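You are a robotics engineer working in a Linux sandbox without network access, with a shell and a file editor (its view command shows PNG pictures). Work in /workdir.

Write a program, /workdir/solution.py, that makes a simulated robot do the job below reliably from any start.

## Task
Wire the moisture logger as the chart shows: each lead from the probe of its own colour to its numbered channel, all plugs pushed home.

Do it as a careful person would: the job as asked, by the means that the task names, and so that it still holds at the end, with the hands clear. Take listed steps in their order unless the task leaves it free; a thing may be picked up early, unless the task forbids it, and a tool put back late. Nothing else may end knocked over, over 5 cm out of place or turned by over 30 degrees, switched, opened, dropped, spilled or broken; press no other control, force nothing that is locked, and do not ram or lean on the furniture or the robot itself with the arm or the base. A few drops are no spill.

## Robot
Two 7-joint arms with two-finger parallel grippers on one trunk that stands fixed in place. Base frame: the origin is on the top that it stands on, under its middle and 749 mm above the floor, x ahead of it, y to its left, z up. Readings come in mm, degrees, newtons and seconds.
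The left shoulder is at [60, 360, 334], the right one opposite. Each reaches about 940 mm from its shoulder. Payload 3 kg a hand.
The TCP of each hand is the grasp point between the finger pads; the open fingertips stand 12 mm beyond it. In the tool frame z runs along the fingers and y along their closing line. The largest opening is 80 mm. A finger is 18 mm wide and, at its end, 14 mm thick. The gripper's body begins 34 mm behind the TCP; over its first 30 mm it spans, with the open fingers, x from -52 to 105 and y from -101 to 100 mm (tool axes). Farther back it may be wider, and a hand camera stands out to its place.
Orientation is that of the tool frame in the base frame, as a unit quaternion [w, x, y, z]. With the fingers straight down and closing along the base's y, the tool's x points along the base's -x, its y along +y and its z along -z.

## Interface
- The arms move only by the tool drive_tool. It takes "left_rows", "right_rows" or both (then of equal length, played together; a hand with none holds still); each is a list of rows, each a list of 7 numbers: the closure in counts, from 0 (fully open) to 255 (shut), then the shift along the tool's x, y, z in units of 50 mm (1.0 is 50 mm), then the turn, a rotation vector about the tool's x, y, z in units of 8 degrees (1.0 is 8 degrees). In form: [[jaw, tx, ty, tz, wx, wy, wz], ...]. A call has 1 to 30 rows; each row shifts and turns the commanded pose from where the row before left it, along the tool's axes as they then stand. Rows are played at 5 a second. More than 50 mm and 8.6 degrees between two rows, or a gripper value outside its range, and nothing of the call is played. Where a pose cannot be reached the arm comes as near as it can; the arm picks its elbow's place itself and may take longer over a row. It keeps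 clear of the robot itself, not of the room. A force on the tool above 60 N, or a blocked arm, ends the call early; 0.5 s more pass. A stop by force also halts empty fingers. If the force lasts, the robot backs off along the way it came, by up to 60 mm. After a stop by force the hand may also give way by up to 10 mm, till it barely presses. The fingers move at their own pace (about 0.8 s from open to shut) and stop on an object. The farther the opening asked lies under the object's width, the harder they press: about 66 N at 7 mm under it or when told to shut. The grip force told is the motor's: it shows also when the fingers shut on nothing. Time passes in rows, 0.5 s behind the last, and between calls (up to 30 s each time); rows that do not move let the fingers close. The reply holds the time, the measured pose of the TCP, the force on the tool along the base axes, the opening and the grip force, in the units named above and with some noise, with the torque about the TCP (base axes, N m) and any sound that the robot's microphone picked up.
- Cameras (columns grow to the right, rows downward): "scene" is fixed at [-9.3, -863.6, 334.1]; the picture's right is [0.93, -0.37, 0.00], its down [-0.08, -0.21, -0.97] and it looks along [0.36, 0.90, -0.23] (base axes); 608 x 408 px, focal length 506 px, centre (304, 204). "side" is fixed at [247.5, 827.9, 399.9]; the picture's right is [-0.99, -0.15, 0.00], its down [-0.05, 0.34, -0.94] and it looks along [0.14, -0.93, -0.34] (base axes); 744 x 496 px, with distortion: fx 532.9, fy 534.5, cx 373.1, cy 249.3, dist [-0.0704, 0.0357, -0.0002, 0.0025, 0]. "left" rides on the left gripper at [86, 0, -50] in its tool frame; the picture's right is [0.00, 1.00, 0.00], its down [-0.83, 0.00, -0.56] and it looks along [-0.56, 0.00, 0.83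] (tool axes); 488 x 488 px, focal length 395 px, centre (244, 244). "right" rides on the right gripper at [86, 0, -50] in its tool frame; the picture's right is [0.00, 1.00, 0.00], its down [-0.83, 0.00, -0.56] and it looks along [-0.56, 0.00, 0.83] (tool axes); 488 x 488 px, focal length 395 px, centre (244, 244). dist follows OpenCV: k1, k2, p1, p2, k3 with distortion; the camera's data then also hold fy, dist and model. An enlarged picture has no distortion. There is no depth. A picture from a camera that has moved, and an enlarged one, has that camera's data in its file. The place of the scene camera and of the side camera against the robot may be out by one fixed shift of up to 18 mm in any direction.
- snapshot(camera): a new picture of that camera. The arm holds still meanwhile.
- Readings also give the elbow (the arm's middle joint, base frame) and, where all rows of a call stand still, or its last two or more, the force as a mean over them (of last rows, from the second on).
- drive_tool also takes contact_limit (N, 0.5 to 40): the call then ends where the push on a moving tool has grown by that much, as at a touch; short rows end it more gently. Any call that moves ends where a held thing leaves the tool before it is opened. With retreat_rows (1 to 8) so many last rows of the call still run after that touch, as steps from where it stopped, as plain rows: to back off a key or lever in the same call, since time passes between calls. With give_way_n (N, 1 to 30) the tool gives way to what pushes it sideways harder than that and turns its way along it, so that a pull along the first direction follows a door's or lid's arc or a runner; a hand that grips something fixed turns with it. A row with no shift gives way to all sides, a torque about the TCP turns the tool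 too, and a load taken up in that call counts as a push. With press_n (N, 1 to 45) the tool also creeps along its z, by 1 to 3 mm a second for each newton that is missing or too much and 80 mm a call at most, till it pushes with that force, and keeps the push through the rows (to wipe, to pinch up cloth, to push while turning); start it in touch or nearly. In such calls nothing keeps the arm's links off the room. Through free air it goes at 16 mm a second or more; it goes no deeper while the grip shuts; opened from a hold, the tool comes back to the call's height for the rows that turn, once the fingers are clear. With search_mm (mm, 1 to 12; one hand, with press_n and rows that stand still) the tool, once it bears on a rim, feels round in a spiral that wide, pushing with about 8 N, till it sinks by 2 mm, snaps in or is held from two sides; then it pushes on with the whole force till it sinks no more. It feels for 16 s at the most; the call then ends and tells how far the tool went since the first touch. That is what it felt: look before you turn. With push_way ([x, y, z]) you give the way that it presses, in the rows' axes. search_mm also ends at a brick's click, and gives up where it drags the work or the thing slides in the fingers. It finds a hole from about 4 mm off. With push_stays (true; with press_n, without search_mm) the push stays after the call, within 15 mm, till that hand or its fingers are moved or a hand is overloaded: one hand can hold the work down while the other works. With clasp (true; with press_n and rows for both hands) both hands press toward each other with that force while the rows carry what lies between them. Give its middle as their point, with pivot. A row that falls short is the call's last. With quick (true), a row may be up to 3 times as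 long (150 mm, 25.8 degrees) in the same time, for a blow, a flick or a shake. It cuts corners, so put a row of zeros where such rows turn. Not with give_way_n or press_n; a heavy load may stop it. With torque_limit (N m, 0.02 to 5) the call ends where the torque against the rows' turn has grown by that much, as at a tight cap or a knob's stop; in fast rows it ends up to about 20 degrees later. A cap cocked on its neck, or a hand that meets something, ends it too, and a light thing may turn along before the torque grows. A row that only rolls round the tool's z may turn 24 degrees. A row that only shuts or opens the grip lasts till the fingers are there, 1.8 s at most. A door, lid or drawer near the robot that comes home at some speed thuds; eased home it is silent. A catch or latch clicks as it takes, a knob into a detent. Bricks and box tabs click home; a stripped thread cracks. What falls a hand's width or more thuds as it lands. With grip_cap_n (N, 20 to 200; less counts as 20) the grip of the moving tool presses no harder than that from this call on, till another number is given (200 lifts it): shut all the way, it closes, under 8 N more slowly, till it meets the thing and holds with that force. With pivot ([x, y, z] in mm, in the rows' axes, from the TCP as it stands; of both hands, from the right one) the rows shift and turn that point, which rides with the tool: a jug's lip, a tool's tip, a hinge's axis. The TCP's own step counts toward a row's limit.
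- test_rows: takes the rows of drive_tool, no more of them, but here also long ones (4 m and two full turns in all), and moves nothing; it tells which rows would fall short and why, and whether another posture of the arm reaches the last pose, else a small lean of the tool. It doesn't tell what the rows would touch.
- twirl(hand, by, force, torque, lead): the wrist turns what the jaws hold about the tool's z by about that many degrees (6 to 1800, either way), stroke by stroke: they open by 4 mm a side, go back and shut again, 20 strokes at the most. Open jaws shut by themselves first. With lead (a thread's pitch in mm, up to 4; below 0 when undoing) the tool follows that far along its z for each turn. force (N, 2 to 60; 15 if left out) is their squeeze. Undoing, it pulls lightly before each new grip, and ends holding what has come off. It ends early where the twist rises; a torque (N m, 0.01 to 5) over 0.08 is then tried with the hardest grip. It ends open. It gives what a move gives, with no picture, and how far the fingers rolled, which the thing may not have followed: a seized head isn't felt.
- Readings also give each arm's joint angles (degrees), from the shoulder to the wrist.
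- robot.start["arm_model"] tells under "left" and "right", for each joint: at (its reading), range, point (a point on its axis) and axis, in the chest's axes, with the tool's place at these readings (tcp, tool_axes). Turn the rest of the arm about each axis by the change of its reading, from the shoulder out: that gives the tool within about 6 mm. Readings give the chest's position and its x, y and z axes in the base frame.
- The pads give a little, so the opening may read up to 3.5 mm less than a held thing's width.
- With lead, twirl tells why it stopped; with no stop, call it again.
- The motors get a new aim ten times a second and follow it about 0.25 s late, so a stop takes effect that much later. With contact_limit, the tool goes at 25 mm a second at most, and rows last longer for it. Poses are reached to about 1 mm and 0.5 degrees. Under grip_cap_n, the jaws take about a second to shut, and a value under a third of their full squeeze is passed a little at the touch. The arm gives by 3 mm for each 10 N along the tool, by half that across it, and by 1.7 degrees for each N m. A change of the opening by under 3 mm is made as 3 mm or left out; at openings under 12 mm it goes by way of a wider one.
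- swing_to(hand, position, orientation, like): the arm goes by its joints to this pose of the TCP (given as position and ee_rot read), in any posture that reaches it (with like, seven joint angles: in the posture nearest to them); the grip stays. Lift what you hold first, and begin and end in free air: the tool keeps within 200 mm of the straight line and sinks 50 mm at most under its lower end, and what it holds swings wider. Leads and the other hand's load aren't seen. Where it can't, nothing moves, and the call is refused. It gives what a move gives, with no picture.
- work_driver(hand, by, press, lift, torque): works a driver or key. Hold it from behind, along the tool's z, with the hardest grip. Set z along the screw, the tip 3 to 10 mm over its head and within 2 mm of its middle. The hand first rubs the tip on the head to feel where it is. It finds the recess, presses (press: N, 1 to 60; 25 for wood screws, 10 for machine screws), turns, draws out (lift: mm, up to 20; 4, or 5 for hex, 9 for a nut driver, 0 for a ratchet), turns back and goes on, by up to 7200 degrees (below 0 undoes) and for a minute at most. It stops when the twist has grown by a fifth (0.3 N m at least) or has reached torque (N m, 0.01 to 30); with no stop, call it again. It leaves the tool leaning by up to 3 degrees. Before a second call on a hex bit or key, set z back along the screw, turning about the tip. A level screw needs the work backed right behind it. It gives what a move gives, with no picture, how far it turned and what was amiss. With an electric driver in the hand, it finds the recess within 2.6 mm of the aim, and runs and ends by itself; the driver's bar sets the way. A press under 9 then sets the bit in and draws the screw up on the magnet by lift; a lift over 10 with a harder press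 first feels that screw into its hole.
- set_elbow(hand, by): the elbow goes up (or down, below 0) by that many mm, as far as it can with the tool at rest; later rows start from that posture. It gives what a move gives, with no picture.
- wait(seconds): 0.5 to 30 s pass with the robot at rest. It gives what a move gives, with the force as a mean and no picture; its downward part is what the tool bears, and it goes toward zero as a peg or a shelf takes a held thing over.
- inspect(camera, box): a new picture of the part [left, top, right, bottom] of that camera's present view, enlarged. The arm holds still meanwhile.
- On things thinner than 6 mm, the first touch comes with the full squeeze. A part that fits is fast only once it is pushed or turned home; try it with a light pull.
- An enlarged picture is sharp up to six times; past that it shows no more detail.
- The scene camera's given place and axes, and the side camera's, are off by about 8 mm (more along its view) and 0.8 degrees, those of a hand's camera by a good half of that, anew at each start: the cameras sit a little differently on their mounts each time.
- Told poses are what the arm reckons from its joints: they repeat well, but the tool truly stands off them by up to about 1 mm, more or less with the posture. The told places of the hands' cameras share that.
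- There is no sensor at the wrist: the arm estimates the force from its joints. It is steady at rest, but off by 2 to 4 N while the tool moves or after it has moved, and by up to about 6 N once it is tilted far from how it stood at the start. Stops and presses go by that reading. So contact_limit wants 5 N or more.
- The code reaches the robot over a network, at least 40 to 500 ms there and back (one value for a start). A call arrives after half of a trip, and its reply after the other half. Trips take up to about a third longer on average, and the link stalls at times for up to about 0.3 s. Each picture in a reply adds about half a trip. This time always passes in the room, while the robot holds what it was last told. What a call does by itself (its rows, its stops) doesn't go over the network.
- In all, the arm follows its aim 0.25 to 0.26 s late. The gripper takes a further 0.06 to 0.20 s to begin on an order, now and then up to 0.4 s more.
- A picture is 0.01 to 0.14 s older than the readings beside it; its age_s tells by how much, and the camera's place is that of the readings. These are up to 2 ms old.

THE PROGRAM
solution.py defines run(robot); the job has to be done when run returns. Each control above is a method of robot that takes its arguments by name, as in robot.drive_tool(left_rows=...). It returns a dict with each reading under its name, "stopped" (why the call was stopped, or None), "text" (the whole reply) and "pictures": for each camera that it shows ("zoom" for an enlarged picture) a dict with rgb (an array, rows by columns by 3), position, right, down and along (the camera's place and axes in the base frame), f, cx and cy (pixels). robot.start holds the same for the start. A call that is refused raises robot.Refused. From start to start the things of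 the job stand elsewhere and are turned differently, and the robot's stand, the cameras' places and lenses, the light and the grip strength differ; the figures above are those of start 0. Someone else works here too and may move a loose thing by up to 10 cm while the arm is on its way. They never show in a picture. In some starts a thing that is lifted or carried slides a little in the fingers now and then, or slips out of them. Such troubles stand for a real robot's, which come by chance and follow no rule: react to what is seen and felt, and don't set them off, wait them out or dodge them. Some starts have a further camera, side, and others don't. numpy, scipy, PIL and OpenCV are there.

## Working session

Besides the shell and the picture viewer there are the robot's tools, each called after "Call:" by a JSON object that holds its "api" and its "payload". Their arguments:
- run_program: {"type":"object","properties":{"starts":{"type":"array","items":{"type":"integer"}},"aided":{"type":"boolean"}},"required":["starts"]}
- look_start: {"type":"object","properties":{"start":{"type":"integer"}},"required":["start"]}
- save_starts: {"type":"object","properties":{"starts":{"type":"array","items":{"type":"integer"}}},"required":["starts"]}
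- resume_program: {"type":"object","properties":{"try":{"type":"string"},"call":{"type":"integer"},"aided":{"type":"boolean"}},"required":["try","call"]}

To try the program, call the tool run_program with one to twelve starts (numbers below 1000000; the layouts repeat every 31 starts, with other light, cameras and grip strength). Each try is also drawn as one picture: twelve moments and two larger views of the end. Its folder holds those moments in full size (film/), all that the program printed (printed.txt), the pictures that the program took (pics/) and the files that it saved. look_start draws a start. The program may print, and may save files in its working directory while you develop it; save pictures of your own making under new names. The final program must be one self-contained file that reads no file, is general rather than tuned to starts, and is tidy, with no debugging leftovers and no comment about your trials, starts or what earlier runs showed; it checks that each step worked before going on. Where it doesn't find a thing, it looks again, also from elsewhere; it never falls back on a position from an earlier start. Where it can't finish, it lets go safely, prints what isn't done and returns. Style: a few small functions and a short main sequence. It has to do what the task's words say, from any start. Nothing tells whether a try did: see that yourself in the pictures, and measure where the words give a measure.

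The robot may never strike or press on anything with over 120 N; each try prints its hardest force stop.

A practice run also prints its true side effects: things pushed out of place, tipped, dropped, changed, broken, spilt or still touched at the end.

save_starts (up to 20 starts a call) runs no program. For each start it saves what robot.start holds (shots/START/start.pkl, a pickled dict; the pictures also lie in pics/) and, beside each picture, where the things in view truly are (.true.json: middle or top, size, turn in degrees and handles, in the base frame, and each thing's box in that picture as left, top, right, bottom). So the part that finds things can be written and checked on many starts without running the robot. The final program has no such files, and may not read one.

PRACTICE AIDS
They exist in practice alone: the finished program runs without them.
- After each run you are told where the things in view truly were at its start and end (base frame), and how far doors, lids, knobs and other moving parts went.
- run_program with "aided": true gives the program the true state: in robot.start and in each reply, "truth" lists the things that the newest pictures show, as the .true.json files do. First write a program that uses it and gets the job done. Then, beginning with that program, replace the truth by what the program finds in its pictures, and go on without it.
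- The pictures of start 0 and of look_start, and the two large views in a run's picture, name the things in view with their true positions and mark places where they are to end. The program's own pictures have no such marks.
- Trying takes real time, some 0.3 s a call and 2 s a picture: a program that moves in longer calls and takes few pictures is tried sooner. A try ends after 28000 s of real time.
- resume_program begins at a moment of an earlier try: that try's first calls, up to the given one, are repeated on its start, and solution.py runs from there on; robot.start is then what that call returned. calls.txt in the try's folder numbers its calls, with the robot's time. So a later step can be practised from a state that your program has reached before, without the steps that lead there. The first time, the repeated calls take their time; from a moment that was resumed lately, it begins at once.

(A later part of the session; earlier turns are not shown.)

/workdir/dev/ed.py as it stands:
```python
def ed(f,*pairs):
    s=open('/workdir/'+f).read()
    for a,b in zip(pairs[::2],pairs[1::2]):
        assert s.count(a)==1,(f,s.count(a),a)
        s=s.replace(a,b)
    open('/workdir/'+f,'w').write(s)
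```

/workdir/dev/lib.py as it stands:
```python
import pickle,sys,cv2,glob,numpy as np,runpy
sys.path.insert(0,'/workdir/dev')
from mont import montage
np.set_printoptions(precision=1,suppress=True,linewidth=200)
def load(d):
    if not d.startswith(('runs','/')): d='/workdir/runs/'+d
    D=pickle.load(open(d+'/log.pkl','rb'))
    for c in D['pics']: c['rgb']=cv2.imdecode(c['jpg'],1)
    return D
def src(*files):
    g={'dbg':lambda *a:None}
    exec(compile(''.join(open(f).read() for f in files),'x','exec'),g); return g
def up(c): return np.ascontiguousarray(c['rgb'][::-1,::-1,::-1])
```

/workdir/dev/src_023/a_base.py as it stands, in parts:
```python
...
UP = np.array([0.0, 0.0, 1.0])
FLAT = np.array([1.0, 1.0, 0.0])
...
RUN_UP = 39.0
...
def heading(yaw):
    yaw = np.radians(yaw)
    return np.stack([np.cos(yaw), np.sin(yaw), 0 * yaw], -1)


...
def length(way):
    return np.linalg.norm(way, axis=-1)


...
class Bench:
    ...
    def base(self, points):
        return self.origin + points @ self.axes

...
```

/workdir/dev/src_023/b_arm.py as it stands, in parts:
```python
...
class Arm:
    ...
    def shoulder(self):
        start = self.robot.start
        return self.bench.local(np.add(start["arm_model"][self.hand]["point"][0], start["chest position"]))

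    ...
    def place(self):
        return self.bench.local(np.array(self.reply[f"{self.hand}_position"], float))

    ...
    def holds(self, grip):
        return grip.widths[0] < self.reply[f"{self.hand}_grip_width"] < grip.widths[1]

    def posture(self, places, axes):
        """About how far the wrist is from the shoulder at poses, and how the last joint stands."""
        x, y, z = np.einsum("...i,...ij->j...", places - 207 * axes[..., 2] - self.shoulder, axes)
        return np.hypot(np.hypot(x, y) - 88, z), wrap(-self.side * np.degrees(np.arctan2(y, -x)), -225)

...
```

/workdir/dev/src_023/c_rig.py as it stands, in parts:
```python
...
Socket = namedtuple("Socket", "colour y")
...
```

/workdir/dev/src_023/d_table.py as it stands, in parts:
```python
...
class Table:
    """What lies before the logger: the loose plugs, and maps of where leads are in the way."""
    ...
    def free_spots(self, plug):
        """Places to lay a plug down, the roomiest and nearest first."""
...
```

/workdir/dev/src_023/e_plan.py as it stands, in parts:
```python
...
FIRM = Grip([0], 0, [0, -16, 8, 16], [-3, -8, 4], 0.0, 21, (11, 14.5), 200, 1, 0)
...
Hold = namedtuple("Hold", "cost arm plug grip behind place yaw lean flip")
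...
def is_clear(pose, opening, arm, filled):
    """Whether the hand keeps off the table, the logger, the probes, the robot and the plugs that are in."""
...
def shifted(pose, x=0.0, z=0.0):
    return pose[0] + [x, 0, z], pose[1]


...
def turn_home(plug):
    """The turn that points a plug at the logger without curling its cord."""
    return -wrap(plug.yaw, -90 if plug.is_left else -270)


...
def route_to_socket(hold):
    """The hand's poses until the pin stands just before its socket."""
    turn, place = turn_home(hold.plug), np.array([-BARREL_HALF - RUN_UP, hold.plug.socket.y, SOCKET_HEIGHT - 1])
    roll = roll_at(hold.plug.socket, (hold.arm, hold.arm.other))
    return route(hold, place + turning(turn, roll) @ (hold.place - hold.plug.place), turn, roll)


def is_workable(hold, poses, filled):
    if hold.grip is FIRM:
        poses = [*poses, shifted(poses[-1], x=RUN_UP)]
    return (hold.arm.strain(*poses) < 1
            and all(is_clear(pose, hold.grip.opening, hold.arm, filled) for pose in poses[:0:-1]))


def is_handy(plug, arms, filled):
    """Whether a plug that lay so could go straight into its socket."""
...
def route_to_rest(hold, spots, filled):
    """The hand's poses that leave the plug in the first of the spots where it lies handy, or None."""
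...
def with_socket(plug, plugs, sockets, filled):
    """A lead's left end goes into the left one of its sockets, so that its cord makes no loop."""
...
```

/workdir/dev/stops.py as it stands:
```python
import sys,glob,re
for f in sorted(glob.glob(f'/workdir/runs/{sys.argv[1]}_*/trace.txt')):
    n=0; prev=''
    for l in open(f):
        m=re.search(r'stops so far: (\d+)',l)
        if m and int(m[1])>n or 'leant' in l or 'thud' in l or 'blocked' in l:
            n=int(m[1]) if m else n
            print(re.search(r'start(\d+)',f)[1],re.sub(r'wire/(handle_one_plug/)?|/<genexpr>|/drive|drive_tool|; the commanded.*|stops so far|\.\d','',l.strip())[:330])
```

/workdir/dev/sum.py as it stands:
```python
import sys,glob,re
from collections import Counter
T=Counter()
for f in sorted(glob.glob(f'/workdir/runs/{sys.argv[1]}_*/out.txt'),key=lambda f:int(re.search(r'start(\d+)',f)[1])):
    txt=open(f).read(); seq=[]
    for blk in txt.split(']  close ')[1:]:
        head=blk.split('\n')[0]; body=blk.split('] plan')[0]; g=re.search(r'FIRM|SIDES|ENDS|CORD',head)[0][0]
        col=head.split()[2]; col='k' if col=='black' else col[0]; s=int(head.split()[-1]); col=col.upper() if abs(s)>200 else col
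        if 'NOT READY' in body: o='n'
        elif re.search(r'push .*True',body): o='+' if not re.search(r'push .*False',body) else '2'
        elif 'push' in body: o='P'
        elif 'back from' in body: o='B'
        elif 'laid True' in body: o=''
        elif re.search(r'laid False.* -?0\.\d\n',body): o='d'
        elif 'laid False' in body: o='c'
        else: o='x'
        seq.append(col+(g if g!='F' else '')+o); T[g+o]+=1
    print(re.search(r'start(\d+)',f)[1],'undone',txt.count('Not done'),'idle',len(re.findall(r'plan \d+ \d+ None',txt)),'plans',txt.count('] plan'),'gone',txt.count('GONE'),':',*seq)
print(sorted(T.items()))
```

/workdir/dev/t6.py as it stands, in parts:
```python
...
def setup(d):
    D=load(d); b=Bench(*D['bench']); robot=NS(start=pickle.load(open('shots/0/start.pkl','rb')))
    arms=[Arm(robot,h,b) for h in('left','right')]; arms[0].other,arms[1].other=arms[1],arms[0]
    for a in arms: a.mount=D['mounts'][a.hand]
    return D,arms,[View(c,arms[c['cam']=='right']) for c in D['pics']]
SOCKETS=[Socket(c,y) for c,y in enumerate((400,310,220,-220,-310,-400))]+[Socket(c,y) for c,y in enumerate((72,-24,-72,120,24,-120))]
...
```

```bash
cd /workdir && python3 - <<'EOF'
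import sys; sys.path.insert(0,'/workdir/dev')
from ed import ed
ed('dev/sum.py',"""elif re.search(r'push .*True',body): o='+' if not re.search(r'push .*False',body) else '2'""",
"""elif re.search(r'press .*True',body.split(' ck ')[0]): o='+' if re.search(r'press .*',body)[0].endswith('True') else '2'""")
EOF
python3 dev/sum.py 023; grep -h "Not done\|END" runs/023_*/out.txt | cut -c1-260; python3 dev/stops.py 023
```

```text
0 undone 1 idle 6 plans 38 gone 0 : GE G2 gEx RE R+ gE g+ WE WP W+ B+ b+ rEc rEc rSc wE r+ w+ Y+ y+ KE KP KCc KCc KCc KCn KCn KCc kE k+ KC
1 undone 1 idle 6 plans 25 gone 0 : GS G+ gS R+ gE gB g+ wE w+ r+ B+ Y+ yE y+ bE b+ k+ W+
2 undone 0 idle 0 plans 18 gone 0 : GE G+ gE g+ R+ WE W+ w+ b+ Y+ y+ rC r+ k+ KE K+ BE B+
4 undone 1 idle 6 plans 20 gone 0 : gE g+ G+ W+ r+ wE w+ Y+ y+ RE R+ b+ k+ Bn B+
6 undone 1 idle 6 plans 29 gone 0 : GEc R+ rE r+ W+ w+ BE B+ gEx GE G+ gEx gEx bE gEx k+ KE KB K+ YE Y+ y+ b+
7 undone 1 idle 18 plans 44 gone 1 : GE G+ w+ gE WE W+ B+ gE g+ RE R+ b+ rE r+ Y+ k+ yE y+ KSc K+
8 undone 0 idle 0 plans 21 gone 0 : g+ R+ GEx GC G+ W+ rEx B+ wB b+ rSc wE w+ rE r+ y+ Kn Kn KS K+ k+ YE Y+
9 undone 0 idle 0 plans 25 gone 0 : GE G+ gEc RE R+ rE r+ B+ K+ b+ gS gE g+ Y+ y+ k+ WS Wn Wn WS wSc wSc wEc wS w+ WE W+
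10 undone 3 idle 6 plans 24 gone 0 : GE GP R+ wE w+ Y+ y+ rE r+ GCx k+ GCx GCx BE B+ b+ W+
11 undone 1 idle 7 plans 26 gone 0 : GE G+ RE R+ Y+ W+ gEc wE w+ rE r+ b+ y+ gE k+ gSn gE g+ BC B+
12 undone 0 idle 0 plans 22 gone 0 : W+ GE G+ gEc g+ B+ R+ wE w+ rE rS Y+ y+ rE r+ b+ k+ KS KP KS Kn Kn KE K+
13 undone 0 idle 0 plans 21 gone 0 : WEx GE G+ R+ g+ rE rS r+ WE W+ wE w+ KS K+ k+ b+ YSn YE Y+ y+ BSn BC B+
[('C', 5), ('Cc', 4), ('Cn', 2), ('Cx', 3), ('E', 60), ('Ec', 7), ('Ex', 8), ('F+', 135), ('F2', 1), ('FB', 3), ('FP', 4), ('Fn', 7), ('S', 12), ('Sc', 5), ('Sn', 3)]
[86 107s p18] plan 0 12 green (-77,311,113) BY_ENDS  right lean 18 flip 0 cost 2.8 -> (-140,280) sock 221
[91 119s p19]  close 0 12 green (-77,310,113) BY_ENDS  right lean 18 flip 180 cost 2.8 -> (-140,260) sock 221
[186 314s p28] plan 1 11 green (-42,-167,-61) BY_ENDS  right lean 18 flip 0 cost 3.7 -> (-140,-180) sock -72
[190 320s p29]  close 1 11 green (-43,-166,-61) BY_ENDS  right lean 18 flip 0 cost 3.7 -> (-140,-180) sock -72
[210 364s p33] plan 1 11 red (-102,135,103) BY_ENDS  right lean 0 flip 180 cost 2.5 -> (-275,100) sock 400
[214 371s p34]  close 1 11 red (-102,134,103) BY_ENDS  right lean 0 flip 180 cost 2.5 -> (-275,100) sock 400
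[284 550s p43] plan 2 10 green (-66,-129,-69) BY_ENDS  left lean 0 flip 0 cost 2.7 -> (-215,-160) sock -72
[288 556s p44]  close 2 10 green (-66,-128,-69) BY_ENDS  left lean 0 flip 0 cost 2.7 -> (-215,-160) sock -72
[353 723s p54] plan 3 9 white (-95,-304,-70) BY_ENDS  right lean 18 flip 180 cost 2.7 -> (-140,-280) sock -310
[358 732s p55]  close 3 9 white (-96,-302,-70) BY_ENDS  right lean 18 flip 180 cost 2.7 -> (-140,-280) sock -310
[569 1218s p84] plan 6 6 red (-137,-30,-85) BY_ENDS  right lean 0 flip 0 cost 2.8 -> (-236,19) sock 72
[573 1225s p85]  close 6 6 red (-136,-29,-85) BY_ENDS  right lean 0 flip 0 cost 3.9 -> (-221,19) sock 72
[596 1277s p90] plan 6 6 red (-150,18,-67) BY_ENDS  right lean 0 flip 0 cost 2.5 -> (-230,20) sock 72
[600 1283s p91]  close 6 6 red (-150,19,-66) BY_ENDS  right lean 0 flip 0 cost 2.5 -> (-230,20) sock 72
[650 1377s p102] plan 6 6 white (-162,114,81) BY_ENDS  right lean 0 flip 0 cost 3.2 -> (-215,60) sock 24
[654 1383s p103]  close 6 6 white (-162,114,81) BY_ENDS  right lean 0 flip 0 cost 2.6 -> (-215,60) sock 24
[857 1822s p128]  close 10 2 black (-310,-167,-103) BY_ENDS  left lean 34 flip 180 cost 3.1 -> (-290,-120) sock -401
[1071 2261s p174] plan 10 2 black (-188,53,91) BY_ENDS  right lean 0 flip 0 cost 2.5 -> (-230,20) sock -120
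[1075 2266s p175]  close 10 2 black (-187,52,91) BY_ENDS  right lean 0 flip 0 cost 2.5 -> (-230,20) sock -120
[1254 2618s p211] END [(red,[-6,400,48]),(yel,[-6,311,48]),(gre,[-6,221,48]),(blu,[-6,120,48]),(red,[-6,73,48]),(whi,[-7,25,48]),(yel,[-7,-24,48]),(gre,[-7,-71,48]),(blu,[-7,-219,48]),(whi,[-7,-309,48])]
Not done: the black lead is not in its probe.
[223 421s p38] plan 2 10 green (-98,-4,-65) BY_ENDS  right lean 0 flip 180 cost 2.7 -> (-140,-40) sock -72
[227 428s p39]  close 2 10 green (-96,-4,-65) BY_ENDS  right lean 0 flip 0 cost 2.7 -> (-140,-20) sock -72
[319 624s p54] plan 3 9 white (-78,329,82) BY_ENDS  left lean 18 flip 0 cost 2.7 -> (-125,240) sock 24
[323 629s p55]  close 3 9 white (-79,328,82) BY_ENDS  left lean 18 flip 0 cost 2.7 -> (-125,240) sock 24
[528 1074s p83] plan 7 5 yellow (-329,-54,-101) BY_ENDS  right lean 18 flip 0 cost 3.6 -> (-275,-40) sock -24
[532 1080s p84]  close 7 5 yellow (-329,-53,-100) BY_ENDS  right lean 18 flip 0 cost 3.6 -> (-275,-40) sock -24
[595 1216s p93] plan 8 4 blue (-176,188,80) BY_ENDS  left lean 0 flip 180 cost 2.6 -> (-275,140) sock 120
[600 1226s p94]  close 8 4 blue (-177,185,80) BY_ENDS  left lean 0 flip 180 cost 2.7 -> (-275,140) sock 120
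[825 1681s p131] END [(red,[-5,400,49]),(yel,[-6,310,49]),(gre,[-6,220,49]),(blu,[-6,120,49]),(red,[-7,72,49]),(whi,[-7,24,49]),(yel,[-6,-24,49]),(gre,[-6,-72,49]),(bla,[-7,-120,49]),(blu,[-7,-220,49]),(whi,[-7,-310,49])]
Not done: the black lead is not in its probe.
[87 144s p18] plan 0 12 green (-17,119,88) BY_ENDS  right lean 34 flip 180 cost 3.4 -> (-206,100) sock 220
[91 153s p19]  close 0 12 green (-17,116,89) BY_ENDS  right lean 34 flip 180 cost 3.3 -> (-206,100) sock 220
[199 444s p33] plan 1 10 white (-68,234,98) BY_ENDS  left lean 0 flip 180 cost 2.5 -> (-125,240) sock 24
[204 456s p34]  close 1 11 white (-69,234,99) BY_ENDS  left lean 0 flip 180 cost 2.5 -> (-200,300) sock 24
[372 895s p57] plan 4 7 red (-157,-22,-82) BY_ENDS  right lean 0 flip 180 cost 2.5 -> (-275,40) sock 72
[376 902s p58]  close 4 7 red (-157,-23,-82) BY_ENDS  right lean 0 flip 180 cost 2.5 -> (-275,40) sock 72
[558 1364s p87] plan 6 6 blue (-159,-282,-78) BY_ENDS  right lean 18 flip 0 cost 3.9 -> (-185,-220) sock -220
[562 1371s p88]  close 6 6 blue (-159,-282,-78) BY_ENDS  right lean 18 flip 0 cost 3.8 -> (-185,-220) sock -220
[784 1907s p125] END [(red,[-6,400,48]),(yel,[-6,309,48]),(gre,[-10,220,48]),(blu,[-6,119,48]),(red,[-7,72,48]),(whi,[-6,24,48]),(gre,[-127,22,10]),(yel,[-6,-24,48]),(blu,[-6,-220,48]),(whi,[-7,-310,48])]
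Not done: the black lead is not in its probe.
Not done: the green lead is not in its probe.
Not done: the green lead is not in its channel.
[87 111s p18] plan 0 12 green (-22,259,94) BY_ENDS  left lean 18 flip 0 cost 2.8 -> (-155,180) sock 220
[91 118s p19]  close 0 12 green (-22,260,95) BY_ENDS  left lean 18 flip 0 cost 3.1 -> (-155,180) sock 220
[154 266s p28] plan 1 11 red (-57,379,91) BY_ENDS  right lean 0 flip 180 cost 2.5 -> (-125,420) sock 400
[158 274s p29]  close 1 11 red (-58,378,92) BY_ENDS  right lean 0 flip 180 cost 2.5 -> (-125,420) sock 400
[297 605s p48] plan 4 8 green (-54,-184,-91) BY_ENDS  right lean 0 flip 0 cost 3.4 -> (-191,-20) sock -72
[301 611s p49]  close 4 8 green (-55,-182,-91) BY_ENDS  right lean 0 flip 0 cost 3.4 -> (-191,-20) sock -72
[324 659s p54] plan 4 8 white (-96,102,82) BY_ENDS  right lean 0 flip 180 cost 2.5 -> (-170,60) sock 24
[328 664s p55]  close 4 8 white (-97,101,82) BY_ENDS  right lean 0 flip 180 cost 2.5 -> (-170,60) sock 24
[395 818s p65] plan 5 7 red (-160,-41,-100) BY_ENDS  left lean 0 flip 0 cost 2.5 -> (-170,20) sock 72
[399 825s p66]  close 5 7 red (-160,-39,-100) BY_ENDS  left lean 0 flip 0 cost 2.5 -> (-170,20) sock 72
[550 1164s p85] plan 8 4 green (-148,-168,-53) BY_ENDS  left lean 18 flip 0 cost 2.7 -> (-185,-20) sock -72
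[554 1172s p86]  close 8 4 green (-148,-166,-52) BY_ENDS  left lean 18 flip 0 cost 2.7 -> (-185,-40) sock -72
[623 1346s p96]  close 9 3 green (-231,-157,-82) BY_ENDS  right lean 34 flip 180 cost 3.7 -> (-215,-100) sock -72
[836 1836s p136] END [(red,[-6,400,48]),(yel,[-7,310,48]),(gre,[-8,219,48]),(blu,[-6,119,48]),(red,[-7,71,48]),(whi,[-6,23,48]),(yel,[-7,-24,48]),(gre,[-6,-72,48]),(blu,[-6,-220,48]),(whi,[-6,-310,48])]
Not done: the black lead is not in its probe.
[130 236s p23] plan 1 11 green (-40,236,131) BY_ENDS  right lean 34 flip 180 cost 4.1 -> (-146,318) sock 220
[135 248s p24]  close 1 11 green (-42,238,131) BY_ENDS  right lean 34 flip 180 cost 3.8 -> (-140,340) sock 220
[197 408s p33] plan 2 10 green (-82,-172,-110) BY_ENDS  right lean 0 flip 180 cost 2.6 -> (-185,-80) sock -72
[201 415s p34]  close 2 10 green (-82,-171,-111) BY_ENDS  right lean 0 flip 0 cost 2.6 -> (-185,-60) sock -72
[345 780s p54] plan 5 7 white (-124,124,81) BY_ENDS  left lean 18 flip 180 cost 2.8 -> (-290,20) sock 24
[349 787s p55]  close 5 7 white (-124,125,81) BY_ENDS  left lean 18 flip 180 cost 2.8 -> (-290,40) sock 24
[410 944s p64] plan 6 6 red (-176,-40,-97) BY_ENDS  left lean 0 flip 0 cost 2.5 -> (-275,40) sock 72
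[414 950s p65]  close 6 6 red (-177,-40,-97) BY_ENDS  left lean 0 flip 0 cost 2.5 -> (-125,20) sock 72
[548 1288s p84] plan 8 4 red (-199,58,-88) BY_ENDS  left lean 0 flip 0 cost 2.8 -> (-275,40) sock 72
[552 1294s p85]  close 8 4 red (-200,57,-89) BY_ENDS  left lean 0 flip 0 cost 2.8 -> (-275,40) sock 72
[796 1941s p124]  close 11 1 black (-230,-232,118) BY_ENDS  left lean 18 flip 0 cost 2.7 -> (-200,-120) sock -401
[1170 2841s p134] END [(red,[-6,400,47]),(yel,[-7,310,47]),(gre,[-7,220,47]),(blu,[-7,120,47]),(red,[-7,72,47]),(whi,[-6,24,47]),(yel,[-7,-24,47]),(gre,[-7,-72,47]),(blu,[-7,-220,47]),(whi,[-8,-310,47])]
[86 105s p18] plan 0 12 white (-14,-287,-80) BY_ENDS  right lean 18 flip 0 cost 4.1 -> (-161,-100) sock -310
[91 115s p19]  close 0 12 white (-14,-287,-81) BY_ENDS  right lean 18 flip 0 cost 4.0 -> (-161,-100) sock -310
[111 157s p23] plan 0 12 green (-65,325,121) BY_ENDS  right lean 18 flip 0 cost 2.7 -> (-140,340) sock 220
[115 164s p24]  close 0 12 green (-64,323,122) BY_ENDS  right lean 34 flip 180 cost 2.9 -> (-140,340) sock 220
[263 499s p43] plan 3 9 red (-126,-16,-82) BY_ENDS  left lean 0 flip 0 cost 2.5 -> (-125,40) sock 72
[267 506s p44]  close 3 9 red (-126,-16,-82) BY_ENDS  left lean 0 flip 0 cost 2.5 -> (-125,40) sock 72
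[356 700s p58] plan 4 8 white (-14,-294,-80) BY_ENDS  right lean 18 flip 180 cost 4.1 -> (-131,-100) sock -310
[360 705s p59]  close 4 8 white (-14,-294,-80) BY_ENDS  right lean 18 flip 180 cost 4.1 -> (-131,-100) sock -310
[423 863s p68] plan 5 7 white (-179,109,105) BY_ENDS  right lean 0 flip 0 cost 2.5 -> (-125,40) sock 24
[427 868s p69]  close 5 7 white (-179,108,106) BY_ENDS  right lean 0 flip 0 cost 2.5 -> (-125,40) sock 24
[647 1374s p100]  close 9 3 yellow (-318,285,70) BY_ENDS  left lean 34 flip 180 cost 3.8 -> (-290,240) sock 310
[1129 2445s p124] END [(red,[-6,400,48]),(yel,[-6,310,48]),(gre,[-6,220,48]),(blu,[-6,120,48]),(red,[-7,71,48]),(whi,[-6,24,48]),(yel,[-6,-25,48]),(gre,[-7,-72,48]),(blu,[-6,-220,48]),(whi,[-7,-310,48])]
[86 109s p18] plan 0 12 green (-54,303,90) BY_ENDS  left lean 0 flip 0 cost 2.9 -> (-146,360) sock 220
[90 116s p19]  close 0 12 green (-54,302,90) BY_ENDS  left lean 0 flip 0 cost 2.9 -> (-146,380) sock 220
[151 265s p28] plan 1 11 green (-46,-158,-100) BY_ENDS  left lean 18 flip 0 cost 2.7 -> (-170,-80) sock -72
[156 275s p29]  close 1 11 green (-48,-155,-100) BY_ENDS  left lean 18 flip 0 cost 2.7 -> (-170,-80) sock -72
[255 505s p43] plan 3 9 white (-93,-247,-84) BY_ENDS  right lean 34 flip 180 cost 2.9 -> (-125,-300) sock -310
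[259 511s p44]  close 3 9 white (-93,-248,-84) BY_ENDS  right lean 34 flip 180 cost 2.9 -> (-125,-300) sock -310
[477 1008s p73] plan 8 4 red (-145,-36,-98) BY_ENDS  left lean 0 flip 0 cost 3.4 -> (-215,60) sock 72
[570 1237s p88] plan 10 2 black (-248,-437,-84) BY_ENDS  right lean 34 flip 180 cost 3.5 -> (-185,-440) sock -400
[574 1244s p89]  close 10 2 black (-247,-437,-83) BY_ENDS  right lean 34 flip 180 cost 3.5 -> (-185,-440) sock -400
[634 1392s p98] plan 11 1 blue (-239,-265,-83) BY_ENDS  left lean 18 flip 0 cost 3.5 -> (-230,-180) sock -220
[639 1401s p99]  close 11 1 blue (-238,-265,-82) BY_ENDS  left lean 18 flip 0 cost 3.4 -> (-230,-180) sock -220
[1005 2201s p108] END [(red,[-5,399,48]),(yel,[-5,309,48]),(gre,[-6,219,48]),(blu,[-6,119,48]),(red,[-5,71,48]),(whi,[-6,24,48]),(yel,[-6,-24,48]),(gre,[-6,-72,48]),(blu,[-6,-220,48]),(whi,[-7,-310,48])]
[86 96s p18] plan 0 12 green (-38,-256,-87) BY_ENDS  left lean 18 flip 0 cost 2.7 -> (-140,-360) sock -72
[90 103s p19]  close 0 12 green (-38,-256,-88) BY_ENDS  left lean 18 flip 0 cost 2.7 -> (-140,-360) sock -72
[285 547s p44]  close 4 8 white (-155,131,87) BY_ENDS  left lean 18 flip 180 cost 2.8 -> (-290,40) sock 24
[428 858s p63] plan 7 5 red (-211,251,101) BY_ENDS  right lean 0 flip 0 cost 3.1 -> (-266,139) sock 400
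[432 863s p64]  close 7 5 red (-210,250,101) BY_ENDS  right lean 0 flip 0 cost 3.0 -> (-161,299) sock 400
[686 1365s p106] END [(red,[-6,399,48]),(yel,[-6,310,48]),(gre,[-6,219,48]),(blu,[-6,119,48]),(red,[-7,71,48]),(whi,[-7,24,48]),(yel,[-7,-25,48]),(gre,[-7,-73,48]),(blu,[-7,-221,48]),(whi,[-7,-311,48])]
Not done: the black lead is not in its probe.
[86 101s p18] plan 0 12 green (-20,246,91) BY_ENDS  left lean 18 flip 180 cost 3.0 -> (-140,160) sock 220
[90 107s p19]  close 0 12 green (-20,247,92) BY_ENDS  left lean 18 flip 0 cost 3.0 -> (-140,160) sock 220
[153 236s p29] plan 1 11 red (-48,-39,-76) BY_ENDS  left lean 18 flip 0 cost 2.8 -> (-140,60) sock 72
[157 242s p30]  close 1 11 red (-49,-37,-77) BY_ENDS  left lean 18 flip 0 cost 2.8 -> (-125,60) sock 72
[293 538s p49] plan 4 8 blue (-80,-369,-99) BY_ENDS  right lean 18 flip 0 cost 3.4 -> (-125,-440) sock -219
[297 542s p50]  close 4 8 blue (-80,-368,-99) BY_ENDS  right lean 18 flip 0 cost 3.4 -> (-125,-440) sock -219
[355 681s p59] plan 5 7 green (-59,-242,-93) BY_ENDS  left lean 18 flip 0 cost 2.8 -> (-125,-280) sock -72
[360 691s p60]  close 5 7 green (-56,-242,-92) BY_ENDS  left lean 18 flip 0 cost 2.8 -> (-170,-220) sock -72
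[379 732s p64] plan 5 7 green (-130,254,86) BY_ENDS  right lean 0 flip 0 cost 2.5 -> (-185,220) sock 220
[384 742s p65]  close 5 7 green (-130,253,86) BY_ENDS  right lean 0 flip 0 cost 2.5 -> (-185,220) sock 220
[436 860s p74] plan 6 6 green (-36,-202,-73) BY_ENDS  left lean 18 flip 0 cost 3.6 -> (-125,-120) sock -72
[441 869s p75]  close 6 6 green (-36,-199,-74) BY_ENDS  left lean 18 flip 0 cost 3.6 -> (-125,-120) sock -72
[460 909s p79] plan 6 6 green (-35,-201,-71) BY_ENDS  left lean 34 flip 180 cost 3.8 -> (-125,-100) sock -72
[464 915s p80]  close 6 6 green (-35,-199,-73) BY_ENDS  left lean 18 flip 180 cost 3.6 -> (-125,-120) sock -72
[487 956s p85]  close 6 6 blue (-268,-8,122) BY_ENDS  left lean 0 flip 0 cost 2.5 -> (-320,-20) sock 120
[508 1007s p89] plan 6 6 green (-36,-201,-71) BY_ENDS  right lean 18 flip 0 cost 4.0 -> (-125,-80) sock -72
[513 1015s p90]  close 6 6 green (-37,-201,-71) BY_ENDS  right lean 18 flip 0 cost 4.0 -> (-125,-80) sock -72
[571 1144s p99] plan 7 5 black (-267,-448,-93) BY_ENDS  right lean 34 flip 180 cost 3.6 -> (-185,-440) sock -400
[575 1151s p100]  close 7 5 black (-265,-446,-92) BY_ENDS  right lean 34 flip 180 cost 3.6 -> (-185,-440) sock -400
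[661 1349s p115] plan 8 4 yellow (-332,247,47) BY_ENDS  right lean 18 flip 0 cost 3.6 -> (-335,200) sock 310
[665 1355s p116]  close 8 4 yellow (-330,246,46) BY_ENDS  right lean 18 flip 0 cost 3.6 -> (-335,200) sock 310
[867 1754s p153] END [(red,[-6,400,49]),(yel,[-7,310,49]),(gre,[-7,220,50]),(blu,[-6,120,50]),(red,[-6,72,49]),(whi,[-7,24,49]),(yel,[-7,-24,49]),(gre,[-33,-209,8]),(blu,[-7,-220,49]),(whi,[-7,-310,49])]
Not done: the green lead is not in its channel.
[86 100s p18] plan 0 12 green (-67,164,99) BY_ENDS  left lean 0 flip 180 cost 2.5 -> (-200,100) sock 221
[90 106s p19]  close 0 12 green (-66,164,100) BY_ENDS  left lean 0 flip 180 cost 2.5 -> (-200,100) sock 221
[172 303s p33] plan 2 10 green (-102,-223,-75) BY_ENDS  right lean 18 flip 180 cost 2.9 -> (-140,-80) sock -72
[177 312s p34]  close 2 10 green (-102,-220,-77) BY_ENDS  right lean 18 flip 180 cost 2.9 -> (-140,-80) sock -72
[202 370s p39]  close 2 10 white (-133,-256,-100) BY_ENDS  right lean 34 flip 180 cost 2.9 -> (-125,-320) sock -310
[301 588s p53] plan 4 8 green (-156,-84,-110) BY_ENDS  left lean 0 flip 0 cost 2.5 -> (-215,-100) sock -72
[305 594s p54]  close 4 8 green (-156,-83,-110) BY_ENDS  left lean 0 flip 0 cost 2.5 -> (-215,-80) sock -72
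[359 723s p64] plan 5 7 red (-175,177,96) BY_ENDS  right lean 0 flip 0 cost 2.8 -> (-170,260) sock 400
[364 732s p65]  close 5 7 red (-175,181,97) BY_ENDS  right lean 0 flip 0 cost 2.8 -> (-125,140) sock 400
[444 921s p79] plan 7 5 red (-158,-27,-91) BY_ENDS  left lean 0 flip 0 cost 2.5 -> (-200,0) sock 72
[449 931s p80]  close 7 5 red (-158,-29,-91) BY_ENDS  left lean 0 flip 0 cost 2.5 -> (-200,0) sock 72
[580 1231s p100] plan 10 2 yellow (-271,-84,-136) BY_ENDS  left lean 0 flip 0 cost 3.1 -> (-290,-40) sock -24
[585 1240s p101]  close 10 2 yellow (-271,-86,-137) BY_ENDS  left lean 0 flip 0 cost 3.1 -> (-290,-40) sock -24
[1001 2142s p121] plan 11 1 blue (-136,-124,-74) BY_ENDS  left lean 0 flip 180 cost 3.6 -> (-191,-122) sock -220
[1276 2506s p199] END [(red,[-6,401,48]),(yel,[-7,311,48]),(gre,[-6,221,48]),(blu,[-6,120,48]),(red,[-7,72,48]),(whi,[-7,25,48]),(yel,[-6,-23,48]),(gre,[-7,-71,48]),(blu,[-7,-219,48]),(whi,[-7,-310,48])]
Not done: the blue lead is not in its probe.
[153 264s p28] plan 2 10 green (-30,307,70) BY_ENDS  left lean 34 flip 180 cost 4.6 -> (-206,140) sock 220
[157 271s p29]  close 2 10 green (-31,306,71) BY_ENDS  left lean 34 flip 180 cost 4.3 -> (-200,140) sock 220
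[261 520s p48] plan 4 8 red (-131,-43,-85) BY_ENDS  right lean 0 flip 0 cost 2.5 -> (-245,20) sock 72
[265 526s p49]  close 4 8 red (-131,-42,-86) BY_ENDS  right lean 0 flip 0 cost 2.5 -> (-245,20) sock 72
[405 832s p76]  close 6 6 white (-145,129,99) BY_ENDS  right lean 0 flip 0 cost 2.5 -> (-260,60) sock 24
[464 970s p85] plan 7 5 red (-164,-27,-76) BY_ENDS  right lean 0 flip 0 cost 2.5 -> (-245,20) sock 72
[468 977s p86]  close 7 5 red (-164,-26,-76) BY_ENDS  right lean 0 flip 0 cost 2.5 -> (-245,20) sock 72
[651 1410s p115] plan 11 1 yellow (-241,373,86) BY_ENDS  left lean 34 flip 180 cost 3.7 -> (-200,340) sock 310
[655 1415s p116]  close 11 1 yellow (-241,372,85) BY_ENDS  left lean 34 flip 180 cost 3.7 -> (-200,340) sock 310
[1006 2196s p125] END [(red,[-6,400,48]),(yel,[-7,310,48]),(gre,[-6,220,48]),(blu,[-6,120,48]),(red,[-6,72,48]),(whi,[-6,24,48]),(yel,[-7,-24,48]),(gre,[-7,-72,48]),(blu,[-7,-220,48]),(whi,[-7,-310,48])]
[86 101s p18] plan 0 12 green (-68,239,110) BY_ENDS  left lean 0 flip 180 cost 2.7 -> (-155,280) sock 221
[90 108s p19]  close 0 12 green (-69,240,111) BY_ENDS  left lean 0 flip 180 cost 2.7 -> (-140,300) sock 221
[158 260s p28] plan 1 11 green (-74,-203,-90) BY_ENDS  right lean 18 flip 180 cost 2.9 -> (-215,-160) sock -72
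[162 265s p29]  close 1 11 green (-74,-204,-89) BY_ENDS  right lean 18 flip 180 cost 2.9 -> (-215,-160) sock -72
[185 309s p34] plan 1 11 red (-91,362,128) BY_ENDS  right lean 18 flip 0 cost 2.7 -> (-140,360) sock 400
[189 317s p35]  close 1 11 red (-92,361,129) BY_ENDS  right lean 18 flip 0 cost 2.7 -> (-140,360) sock 400
[254 463s p44] plan 2 10 red (-78,-4,-62) BY_ENDS  right lean 0 flip 0 cost 2.5 -> (-155,20) sock 72
[258 470s p45]  close 2 10 red (-79,-4,-62) BY_ENDS  right lean 0 flip 0 cost 2.5 -> (-155,20) sock 72
[469 936s p74] plan 6 6 green (-168,-189,-95) BY_ENDS  left lean 18 flip 180 cost 2.7 -> (-185,-140) sock -72
[473 943s p75]  close 6 6 green (-167,-188,-94) BY_ENDS  left lean 18 flip 180 cost 2.7 -> (-185,-140) sock -72
[766 1563s p121] plan 10 2 white (-122,160,100) BY_ENDS  right lean 0 flip 0 cost 2.5 -> (-200,140) sock 24
[770 1569s p122]  close 10 2 white (-123,160,101) BY_ENDS  right lean 0 flip 0 cost 2.5 -> (-200,140) sock 24
[864 1765s p138] plan 11 1 white (-257,-169,-121) BY_ENDS  right lean 34 flip 180 cost 3.9 -> (-200,-120) sock -310
[868 1771s p139]  close 11 1 white (-256,-168,-120) BY_ENDS  right lean 34 flip 180 cost 3.9 -> (-215,-100) sock -310
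[1240 2567s p148] END [(red,[-6,400,48]),(yel,[-6,310,48]),(gre,[-7,220,48]),(blu,[-7,119,48]),(red,[-6,71,48]),(whi,[-7,23,48]),(yel,[-7,-24,48]),(gre,[-7,-73,48]),(blu,[-8,-220,48]),(whi,[-7,-310,48])]
10 220 513 swing_to left survey/look_with_either/look/look_from/swing/swing_once posit=[266,128,345] ft_fo=[0,2,2] grip_=79 joint=[70,-34,-3,150,-31,84,-58] heard: thud
12 777 1910  left carry_out/let_go/rise/move posit=[327,-183,339] ft_fo=[-0,-0,1] grip_=24 joint=[55,9,8,104,-1,65,-105] heard: thud
6 449 884  left carry_out/let_go/set_fingers posit=[451,-208,60] ft_fo=[-3,3,3] grip_=40 joint=[60,43,-4,98,-25,32,80] : 1, the hardest at 74 N stopped in row 1 (left hand): the force on the tool passed its limit at 74 N (the readings are from after the stop)
8 164 285  left carry_out/take/set_fingers posit=[452,312,24] ft_fo=[-4,-2,13] grip_=0 joint=[2,20,3,147,-162,22,-9] : 1, the hardest at 60 N stopped in row 1 (left hand): the force on the tool passed its limit at 60 N (the readings are from after the stop)
8 595 1261  right carry_out/take/move posit=[237,-148,11] ft_fo=[1,-0,2] grip_=20 joint=[47,15,0,164,-21,16,-0] : 2, the hardest at 60 N stopped in row 6 (right hand): the force on the tool passed its limit at 60 N (the readings are from after the stop)
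```

```bash
cd /workdir && cat dev/maps.py dev/draw.py dev/t6.py | head -70; for s in 1 4 10 11; do grep "None" runs/023_start$s/out.txt | cut -c1-60 | tr '\n' ' '; echo; done
```

```text
from lib import *
# maps.py scale RUN:call,call ...
ims=[];lab=[]
for a in sys.argv[2:]:
    d,cs=a.split(':'); fs={int(f[-8:-4]):f for f in glob.glob(f'runs/{d}/map_*.jpg')}
    for c in cs.split(','):
        k=min(fs,key=lambda k:abs(k-int(c))); ims.append(cv2.imread(fs[k])[:420,70:-70]); lab.append(f'{d}:{k}')
montage(ims,2 if len(ims)>1 else 1,'v/a.png',float(sys.argv[1]),lab)
def draw_table(T, filled, scores, cords=False):
    im = np.ascontiguousarray(np.clip(tint_map(T.views, filled) * 130 + 128, 0, 255).astype(np.uint8)[::-1, ::-1, ::-1])
    for p, s in scores:
        if s > 0.5:
            cv2.line(im, _px(p.place), _px(p.place + 47 * heading(p.yaw)), (255, 0, 255), 1); cv2.circle(im, _px(p.place), 2, (255, 0, 255), -1)
            cv2.putText(im, '%s%.2f' % ('rygbwk'[p.colour], s), _px(p.place + [-22, 15, 0]), 0, 0.4, (255, 255, 0), 1)
    for p in T.plugs if cords else []:
        for _, q, _ in T.trace_cord(p): cv2.circle(im, _px(q), 1, (255, 255, 0) if p.yaw > 0 else (255, 0, 255), -1)
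    return im
def _px(p): return int(round(FIELD[-1, -1, 1] - p[1])), int(round(FIELD[-1, -1, 0] - p[0]))
from lib import *
import time
from types import SimpleNamespace as NS
G=src(*sorted(glob.glob('src/*.py')),'dev/harness.py','dev/draw.py','dev/hooks.py'); G['SPY']=NS(n=0,t=0); G['dbg']=print; globals().update(G)
def setup(d):
    D=load(d); b=Bench(*D['bench']); robot=NS(start=pickle.load(open('shots/0/start.pkl','rb')))
    arms=[Arm(robot,h,b) for h in('left','right')]; arms[0].other,arms[1].other=arms[1],arms[0]
    for a in arms: a.mount=D['mounts'][a.hand]
    return D,arms,[View(c,arms[c['cam']=='right']) for c in D['pics']]
SOCKETS=[Socket(c,y) for c,y in enumerate((400,310,220,-220,-310,-400))]+[Socket(c,y) for c,y in enumerate((72,-24,-72,120,24,-120))]
if __name__=='__main__':
  import os
  for d in sys.argv[1:]:
    D,arms,V=setup(d); T=Table([v for v in V if v.picture['tag'] in('top','first')],[]); t=time.time(); os.chdir('/tmp')
    next(plans(T,T.plugs,arms,SOCKETS,{},[])); print(d,time.time()-t)
    for p in T.plugs: dbg_plan('',T,[],next(plans(T,[p],arms,SOCKETS,{},[]),None))
    os.chdir('/workdir')
[755 1578s p113] plan 11 1 None [765 1593s p116] plan 11 1 None [775 1607s p119] plan 11 1 None [787 1627s p122] plan 11 1 None [799 1642s p125] plan 11 1 None [809 1662s p128] plan 11 1 None 
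[620 1272s p88] plan 11 1 None [630 1287s p91] plan 11 1 None [640 1300s p94] plan 11 1 None [650 1314s p97] plan 11 1 None [660 1328s p100] plan 11 1 None [670 1342s p103] plan 11 1 None 
[714 1758s p107] plan 9 2 None [724 1780s p110] plan 9 3 None [736 1803s p113] plan 9 3 None [748 1830s p116] plan 9 3 None [758 1850s p119] plan 9 2 None [768 1874s p122] plan 9 3 None 
[687 1501s p105] plan 10 2 None [768 1685s p118] plan 11 1 None [778 1708s p121] plan 11 1 None [789 1732s p124] plan 11 1 None [799 1756s p127] plan 11 1 None [810 1779s p130] plan 11 1 None [820 1802s p133] plan 11 1 None 
```

```bash
cd /workdir && sed -i 's/\[:420,70:-70\]/[:,30:-30]/' dev/maps.py && python3 dev/maps.py 0.8 023_start1:765 023_start4:630 023_start10:724 023_start11:778
```

```text
(no output)
```

View /workdir/v/a.png

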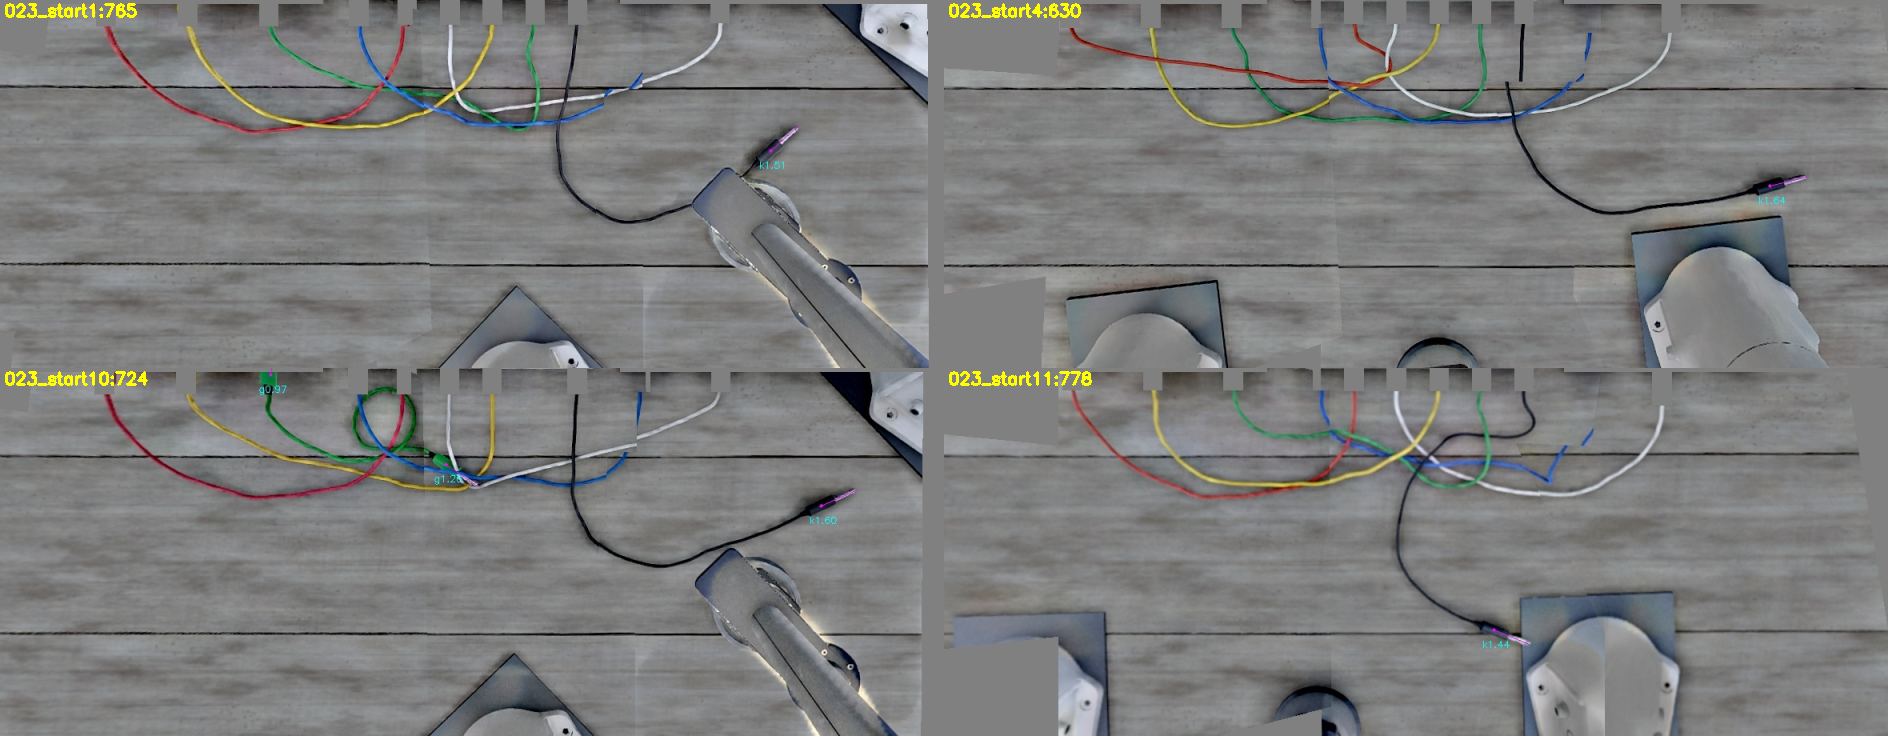

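```bash
cd /workdir && cat > dev/why.py <<'EOF'
# why.py RUN:call:colour  -> why no plan
from t6 import *
from collections import Counter
NAMES={id(globals()[k]):k for k in('FIRM','BY_SIDES','BY_ENDS','BY_CORD')}
def get(a):
    d,c=a.split(':')[:2]; D,arms,V=setup(d); k=min(D['tables'],key=lambda k:abs(k-int(c))); t=D['tables'][k]
    filled={Socket(s[0],min((x.y for x in SOCKETS),key=lambda y:abs(y-s[1]))):0 for s in t['filled']}
    return Table([V[i] for i in t['views']],filled),arms,filled
def parts(arm,*poses):
    places, axes = map(np.array, zip(*poses)); stretch, roll = arm.posture(places, axes)
    to_arm = length((places - 120 * axes[..., 2] - arm.other.shoulder) * FLAT); to_trunk = length(arm.bench.base(places - 60 * axes[..., 2]) * FLAT)
    P=dict(near=(360-stretch)/165,far=(stretch-620)/85,arm=(280-to_arm)/85,trunk=(200-to_trunk)/55,roll=(abs(roll+45)-115)/44,wrap=2.*np.r_[0,abs(np.diff(roll))>180])
    k=max(P,key=lambda k:P[k].max()); return '%s@%d'%(k,P[k].argmax()),P[k].max()
if __name__=='__main__':
  for a in sys.argv[1:]:
    T,arms,filled=get(a); print(a,[x.shoulder[:2].round() for x in arms])
    for p in T.plugs:
        if 'rygbwk'[p.colour]!=a.split(':')[2]: continue
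        p=with_socket(p,T.plugs,SOCKETS,filled); C=Counter(); spots=T.free_spots(p)
        print(' plug',p.place.round(),round(p.yaw),p.socket,'turn',round(turn_home(p)),'handy spots',sum(is_handy(p._replace(place=s),arms,filled) for s in spots))
        for h in holds(T,p,arms,filled):
            if h.grip is FIRM:
                r=route_to_socket(h); w,v=parts(h.arm,*r,shifted(r[-1],x=RUN_UP)); why='%s'%w if v>=1 else 'ok' if is_workable(h,r,filled) else 'unclear'
            else: why='ok' if route_to_rest(h,spots[::6],filled) else 'no'
            C[NAMES[id(h.grip)],h.arm.hand[0],h.flip,why]+=1
        print('  ',*['%s %s f%d %s x%d;'%(*k,v) for k,v in sorted(C.items())])
EOF
python3 dev/why.py 023_start1:765:k 023_start4:630:k 023_start10:724:k 023_start11:778:k; for s in 1 10; do grep "close" runs/023_start$s/out.txt | tail -3 | cut -c1-150; done
```

```text
023_start1:765:k [array([-499.,  -59.]), array([  24., -555.])]
 plug [-190. -373.    6.] -49 Socket(colour=5, y=-400) turn 49 handy spots 0
   BY_CORD l f0 no x10; BY_CORD l f180 no x9; BY_CORD r f0 no x10; BY_CORD r f180 no x10;
023_start4:630:k [array([-460.,  336.]), array([-378., -380.])]
 plug [-234. -443.    6.] -76 Socket(colour=5, y=-400) turn 76 handy spots 0
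   BY_CORD l f0 no x10; BY_CORD l f180 no x6; BY_CORD r f0 no x7; BY_CORD r f180 no x7; BY_ENDS r f180 no x4;
023_start10:724:k [array([-497.,  -50.]), array([   3., -569.])]
 plug [-173. -437.    6.] -66 Socket(colour=5, y=-400) turn 66 handy spots 0
   BY_CORD l f0 no x9; BY_CORD l f180 no x9; BY_CORD r f0 no x9; BY_CORD r f180 no x9; BY_ENDS l f0 no x8; BY_ENDS l f180 no x9; BY_SIDES l f0 no x10; BY_SIDES l f180 no x10; FIRM l f0 trunk@1 x2; FIRM l f180 trunk@1 x2;
023_start11:778:k [array([-407.,  485.]), array([-384., -234.])]
 plug [-328.  -98.    6.] -111 Socket(colour=5, y=-400) turn 111 handy spots 0
   BY_CORD l f0 no x12; BY_CORD l f180 no x8; BY_CORD r f0 no x9; BY_CORD r f180 no x10; BY_SIDES r f180 no x6;
[626 1288s p99]  close 8 4 blue (-274,140,82) FIRM  right lean 16 flip 180 cost 0.4 -> (-59,120) sock 120
[673 1381s p104]  close 9 3 black (-229,202,90) FIRM  left lean 8 flip 180 cost 0.5 -> (-59,-120) sock -120
[715 1488s p109]  close 10 2 white (-156,-217,-150) FIRM  left lean 0 flip 0 cost 0.3 -> (-59,-310) sock -310
[587 1435s p93]  close 6 6 blue (-186,-220,-80) FIRM  right lean 16 flip 180 cost 0.5 -> (-59,-220) sock -220
[627 1536s p98]  close 7 5 blue (-212,197,90) FIRM  right lean 16 flip 180 cost 0.8 -> (-59,120) sock 120
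[674 1652s p103]  close 8 4 white (-129,-260,-112) FIRM  left lean 0 flip 0 cost 0.6 -> (-59,-310) sock -310
```

```bash
cd /workdir && cat > dev/why2.py <<'EOF'
from why import *
for a in sys.argv[1:]:
    T,arms,filled=get(a); print(a,[x.shoulder[:2].round() for x in arms])
    for p in T.plugs:
        if 'rygbwk'[p.colour]!=a.split(':')[2]: continue
        p=with_socket(p,T.plugs,SOCKETS,filled); spots=T.free_spots(p); print(' spots x',spots[:,0].min(),spots[:,0].max(),'y',spots[:,1].min(),spots[:,1].max()); C=Counter()
        for s in spots[::2]:
            plug=p._replace(place=s)
            for lean, flip, arm in itertools.product(FIRM.leans, (0, 180), arms):
                h = Hold(0, arm, plug, FIRM, 0, plug.place - 3 * heading(plug.yaw) + 8 * UP, plug.yaw, lean, flip); r=route_to_socket(h); r=[*r,shifted(r[-1],x=RUN_UP)]
                w0,v0=parts(arm,r[0]); w,v=parts(arm,*r)
                why='start:'+w0 if v0>=.6 else 'start:unclear' if not is_clear(shifted(r[0],x=15),21,arm,filled) else w if v>=1 else 'unclear%s'%[i for i,q in enumerate(r) if not is_clear(q,21,arm,filled)]
                C[arm.hand[0],flip,why]+=1
        print('  ',*['%s f%d %s x%d;'%(*k,v) for k,v in sorted(C.items())])
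EOF
python3 dev/why2.py 023_start1:765:k 023_start4:630:k 023_start11:778:k
```

```text
023_start1:765:k [array([-499.,  -59.]), array([  24., -555.])]
 spots x -335.0 -125.0 y -440.0 -160.0
   l f0 start:arm@0 x8; l f0 start:near@0 x25; l f0 start:trunk@0 x178; l f0 start:unclear x4; l f0 trunk@6 x17; l f0 unclear[9, 10] x8; l f180 start:arm@0 x8; l f180 start:near@0 x4; l f180 start:roll@0 x75; l f180 start:trunk@0 x153; r f0 start:arm@0 x2; r f0 start:near@0 x18; r f0 start:roll@0 x45; r f0 start:trunk@0 x167; r f0 wrap@7 x8; r f180 start:arm@0 x2; r f180 start:near@0 x20; r f180 start:trunk@0 x173; r f180 start:unclear x2; r f180 trunk@7 x43;
023_start4:630:k [array([-460.,  336.]), array([-378., -380.])]
 spots x -335.0 -125.0 y -440.0 -240.0
   l f0 far@10 x20; l f0 start:arm@0 x172; l f0 start:far@0 x30; l f0 start:unclear x18; l f180 start:arm@0 x157; l f180 start:far@0 x29; l f180 start:roll@0 x54; r f0 start:near@0 x202; r f0 start:roll@0 x38; r f180 start:near@0 x240;
023_start11:778:k [array([-407.,  485.]), array([-384., -234.])]
 spots x -335.0 -185.0 y -220.0 80.0
   l f0 far@10 x117; l f0 start:arm@0 x104; l f0 start:trunk@0 x17; l f0 start:unclear x2; l f180 start:arm@0 x48; l f180 start:roll@0 x187; l f180 start:trunk@0 x5; r f0 start:near@0 x151; r f0 start:roll@0 x62; r f0 start:trunk@0 x13; r f0 wrap@4 x2; r f0 wrap@5 x12; r f180 roll@7 x25; r f180 start:near@0 x201; r f180 start:trunk@0 x13; r f180 start:unclear x1;
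```

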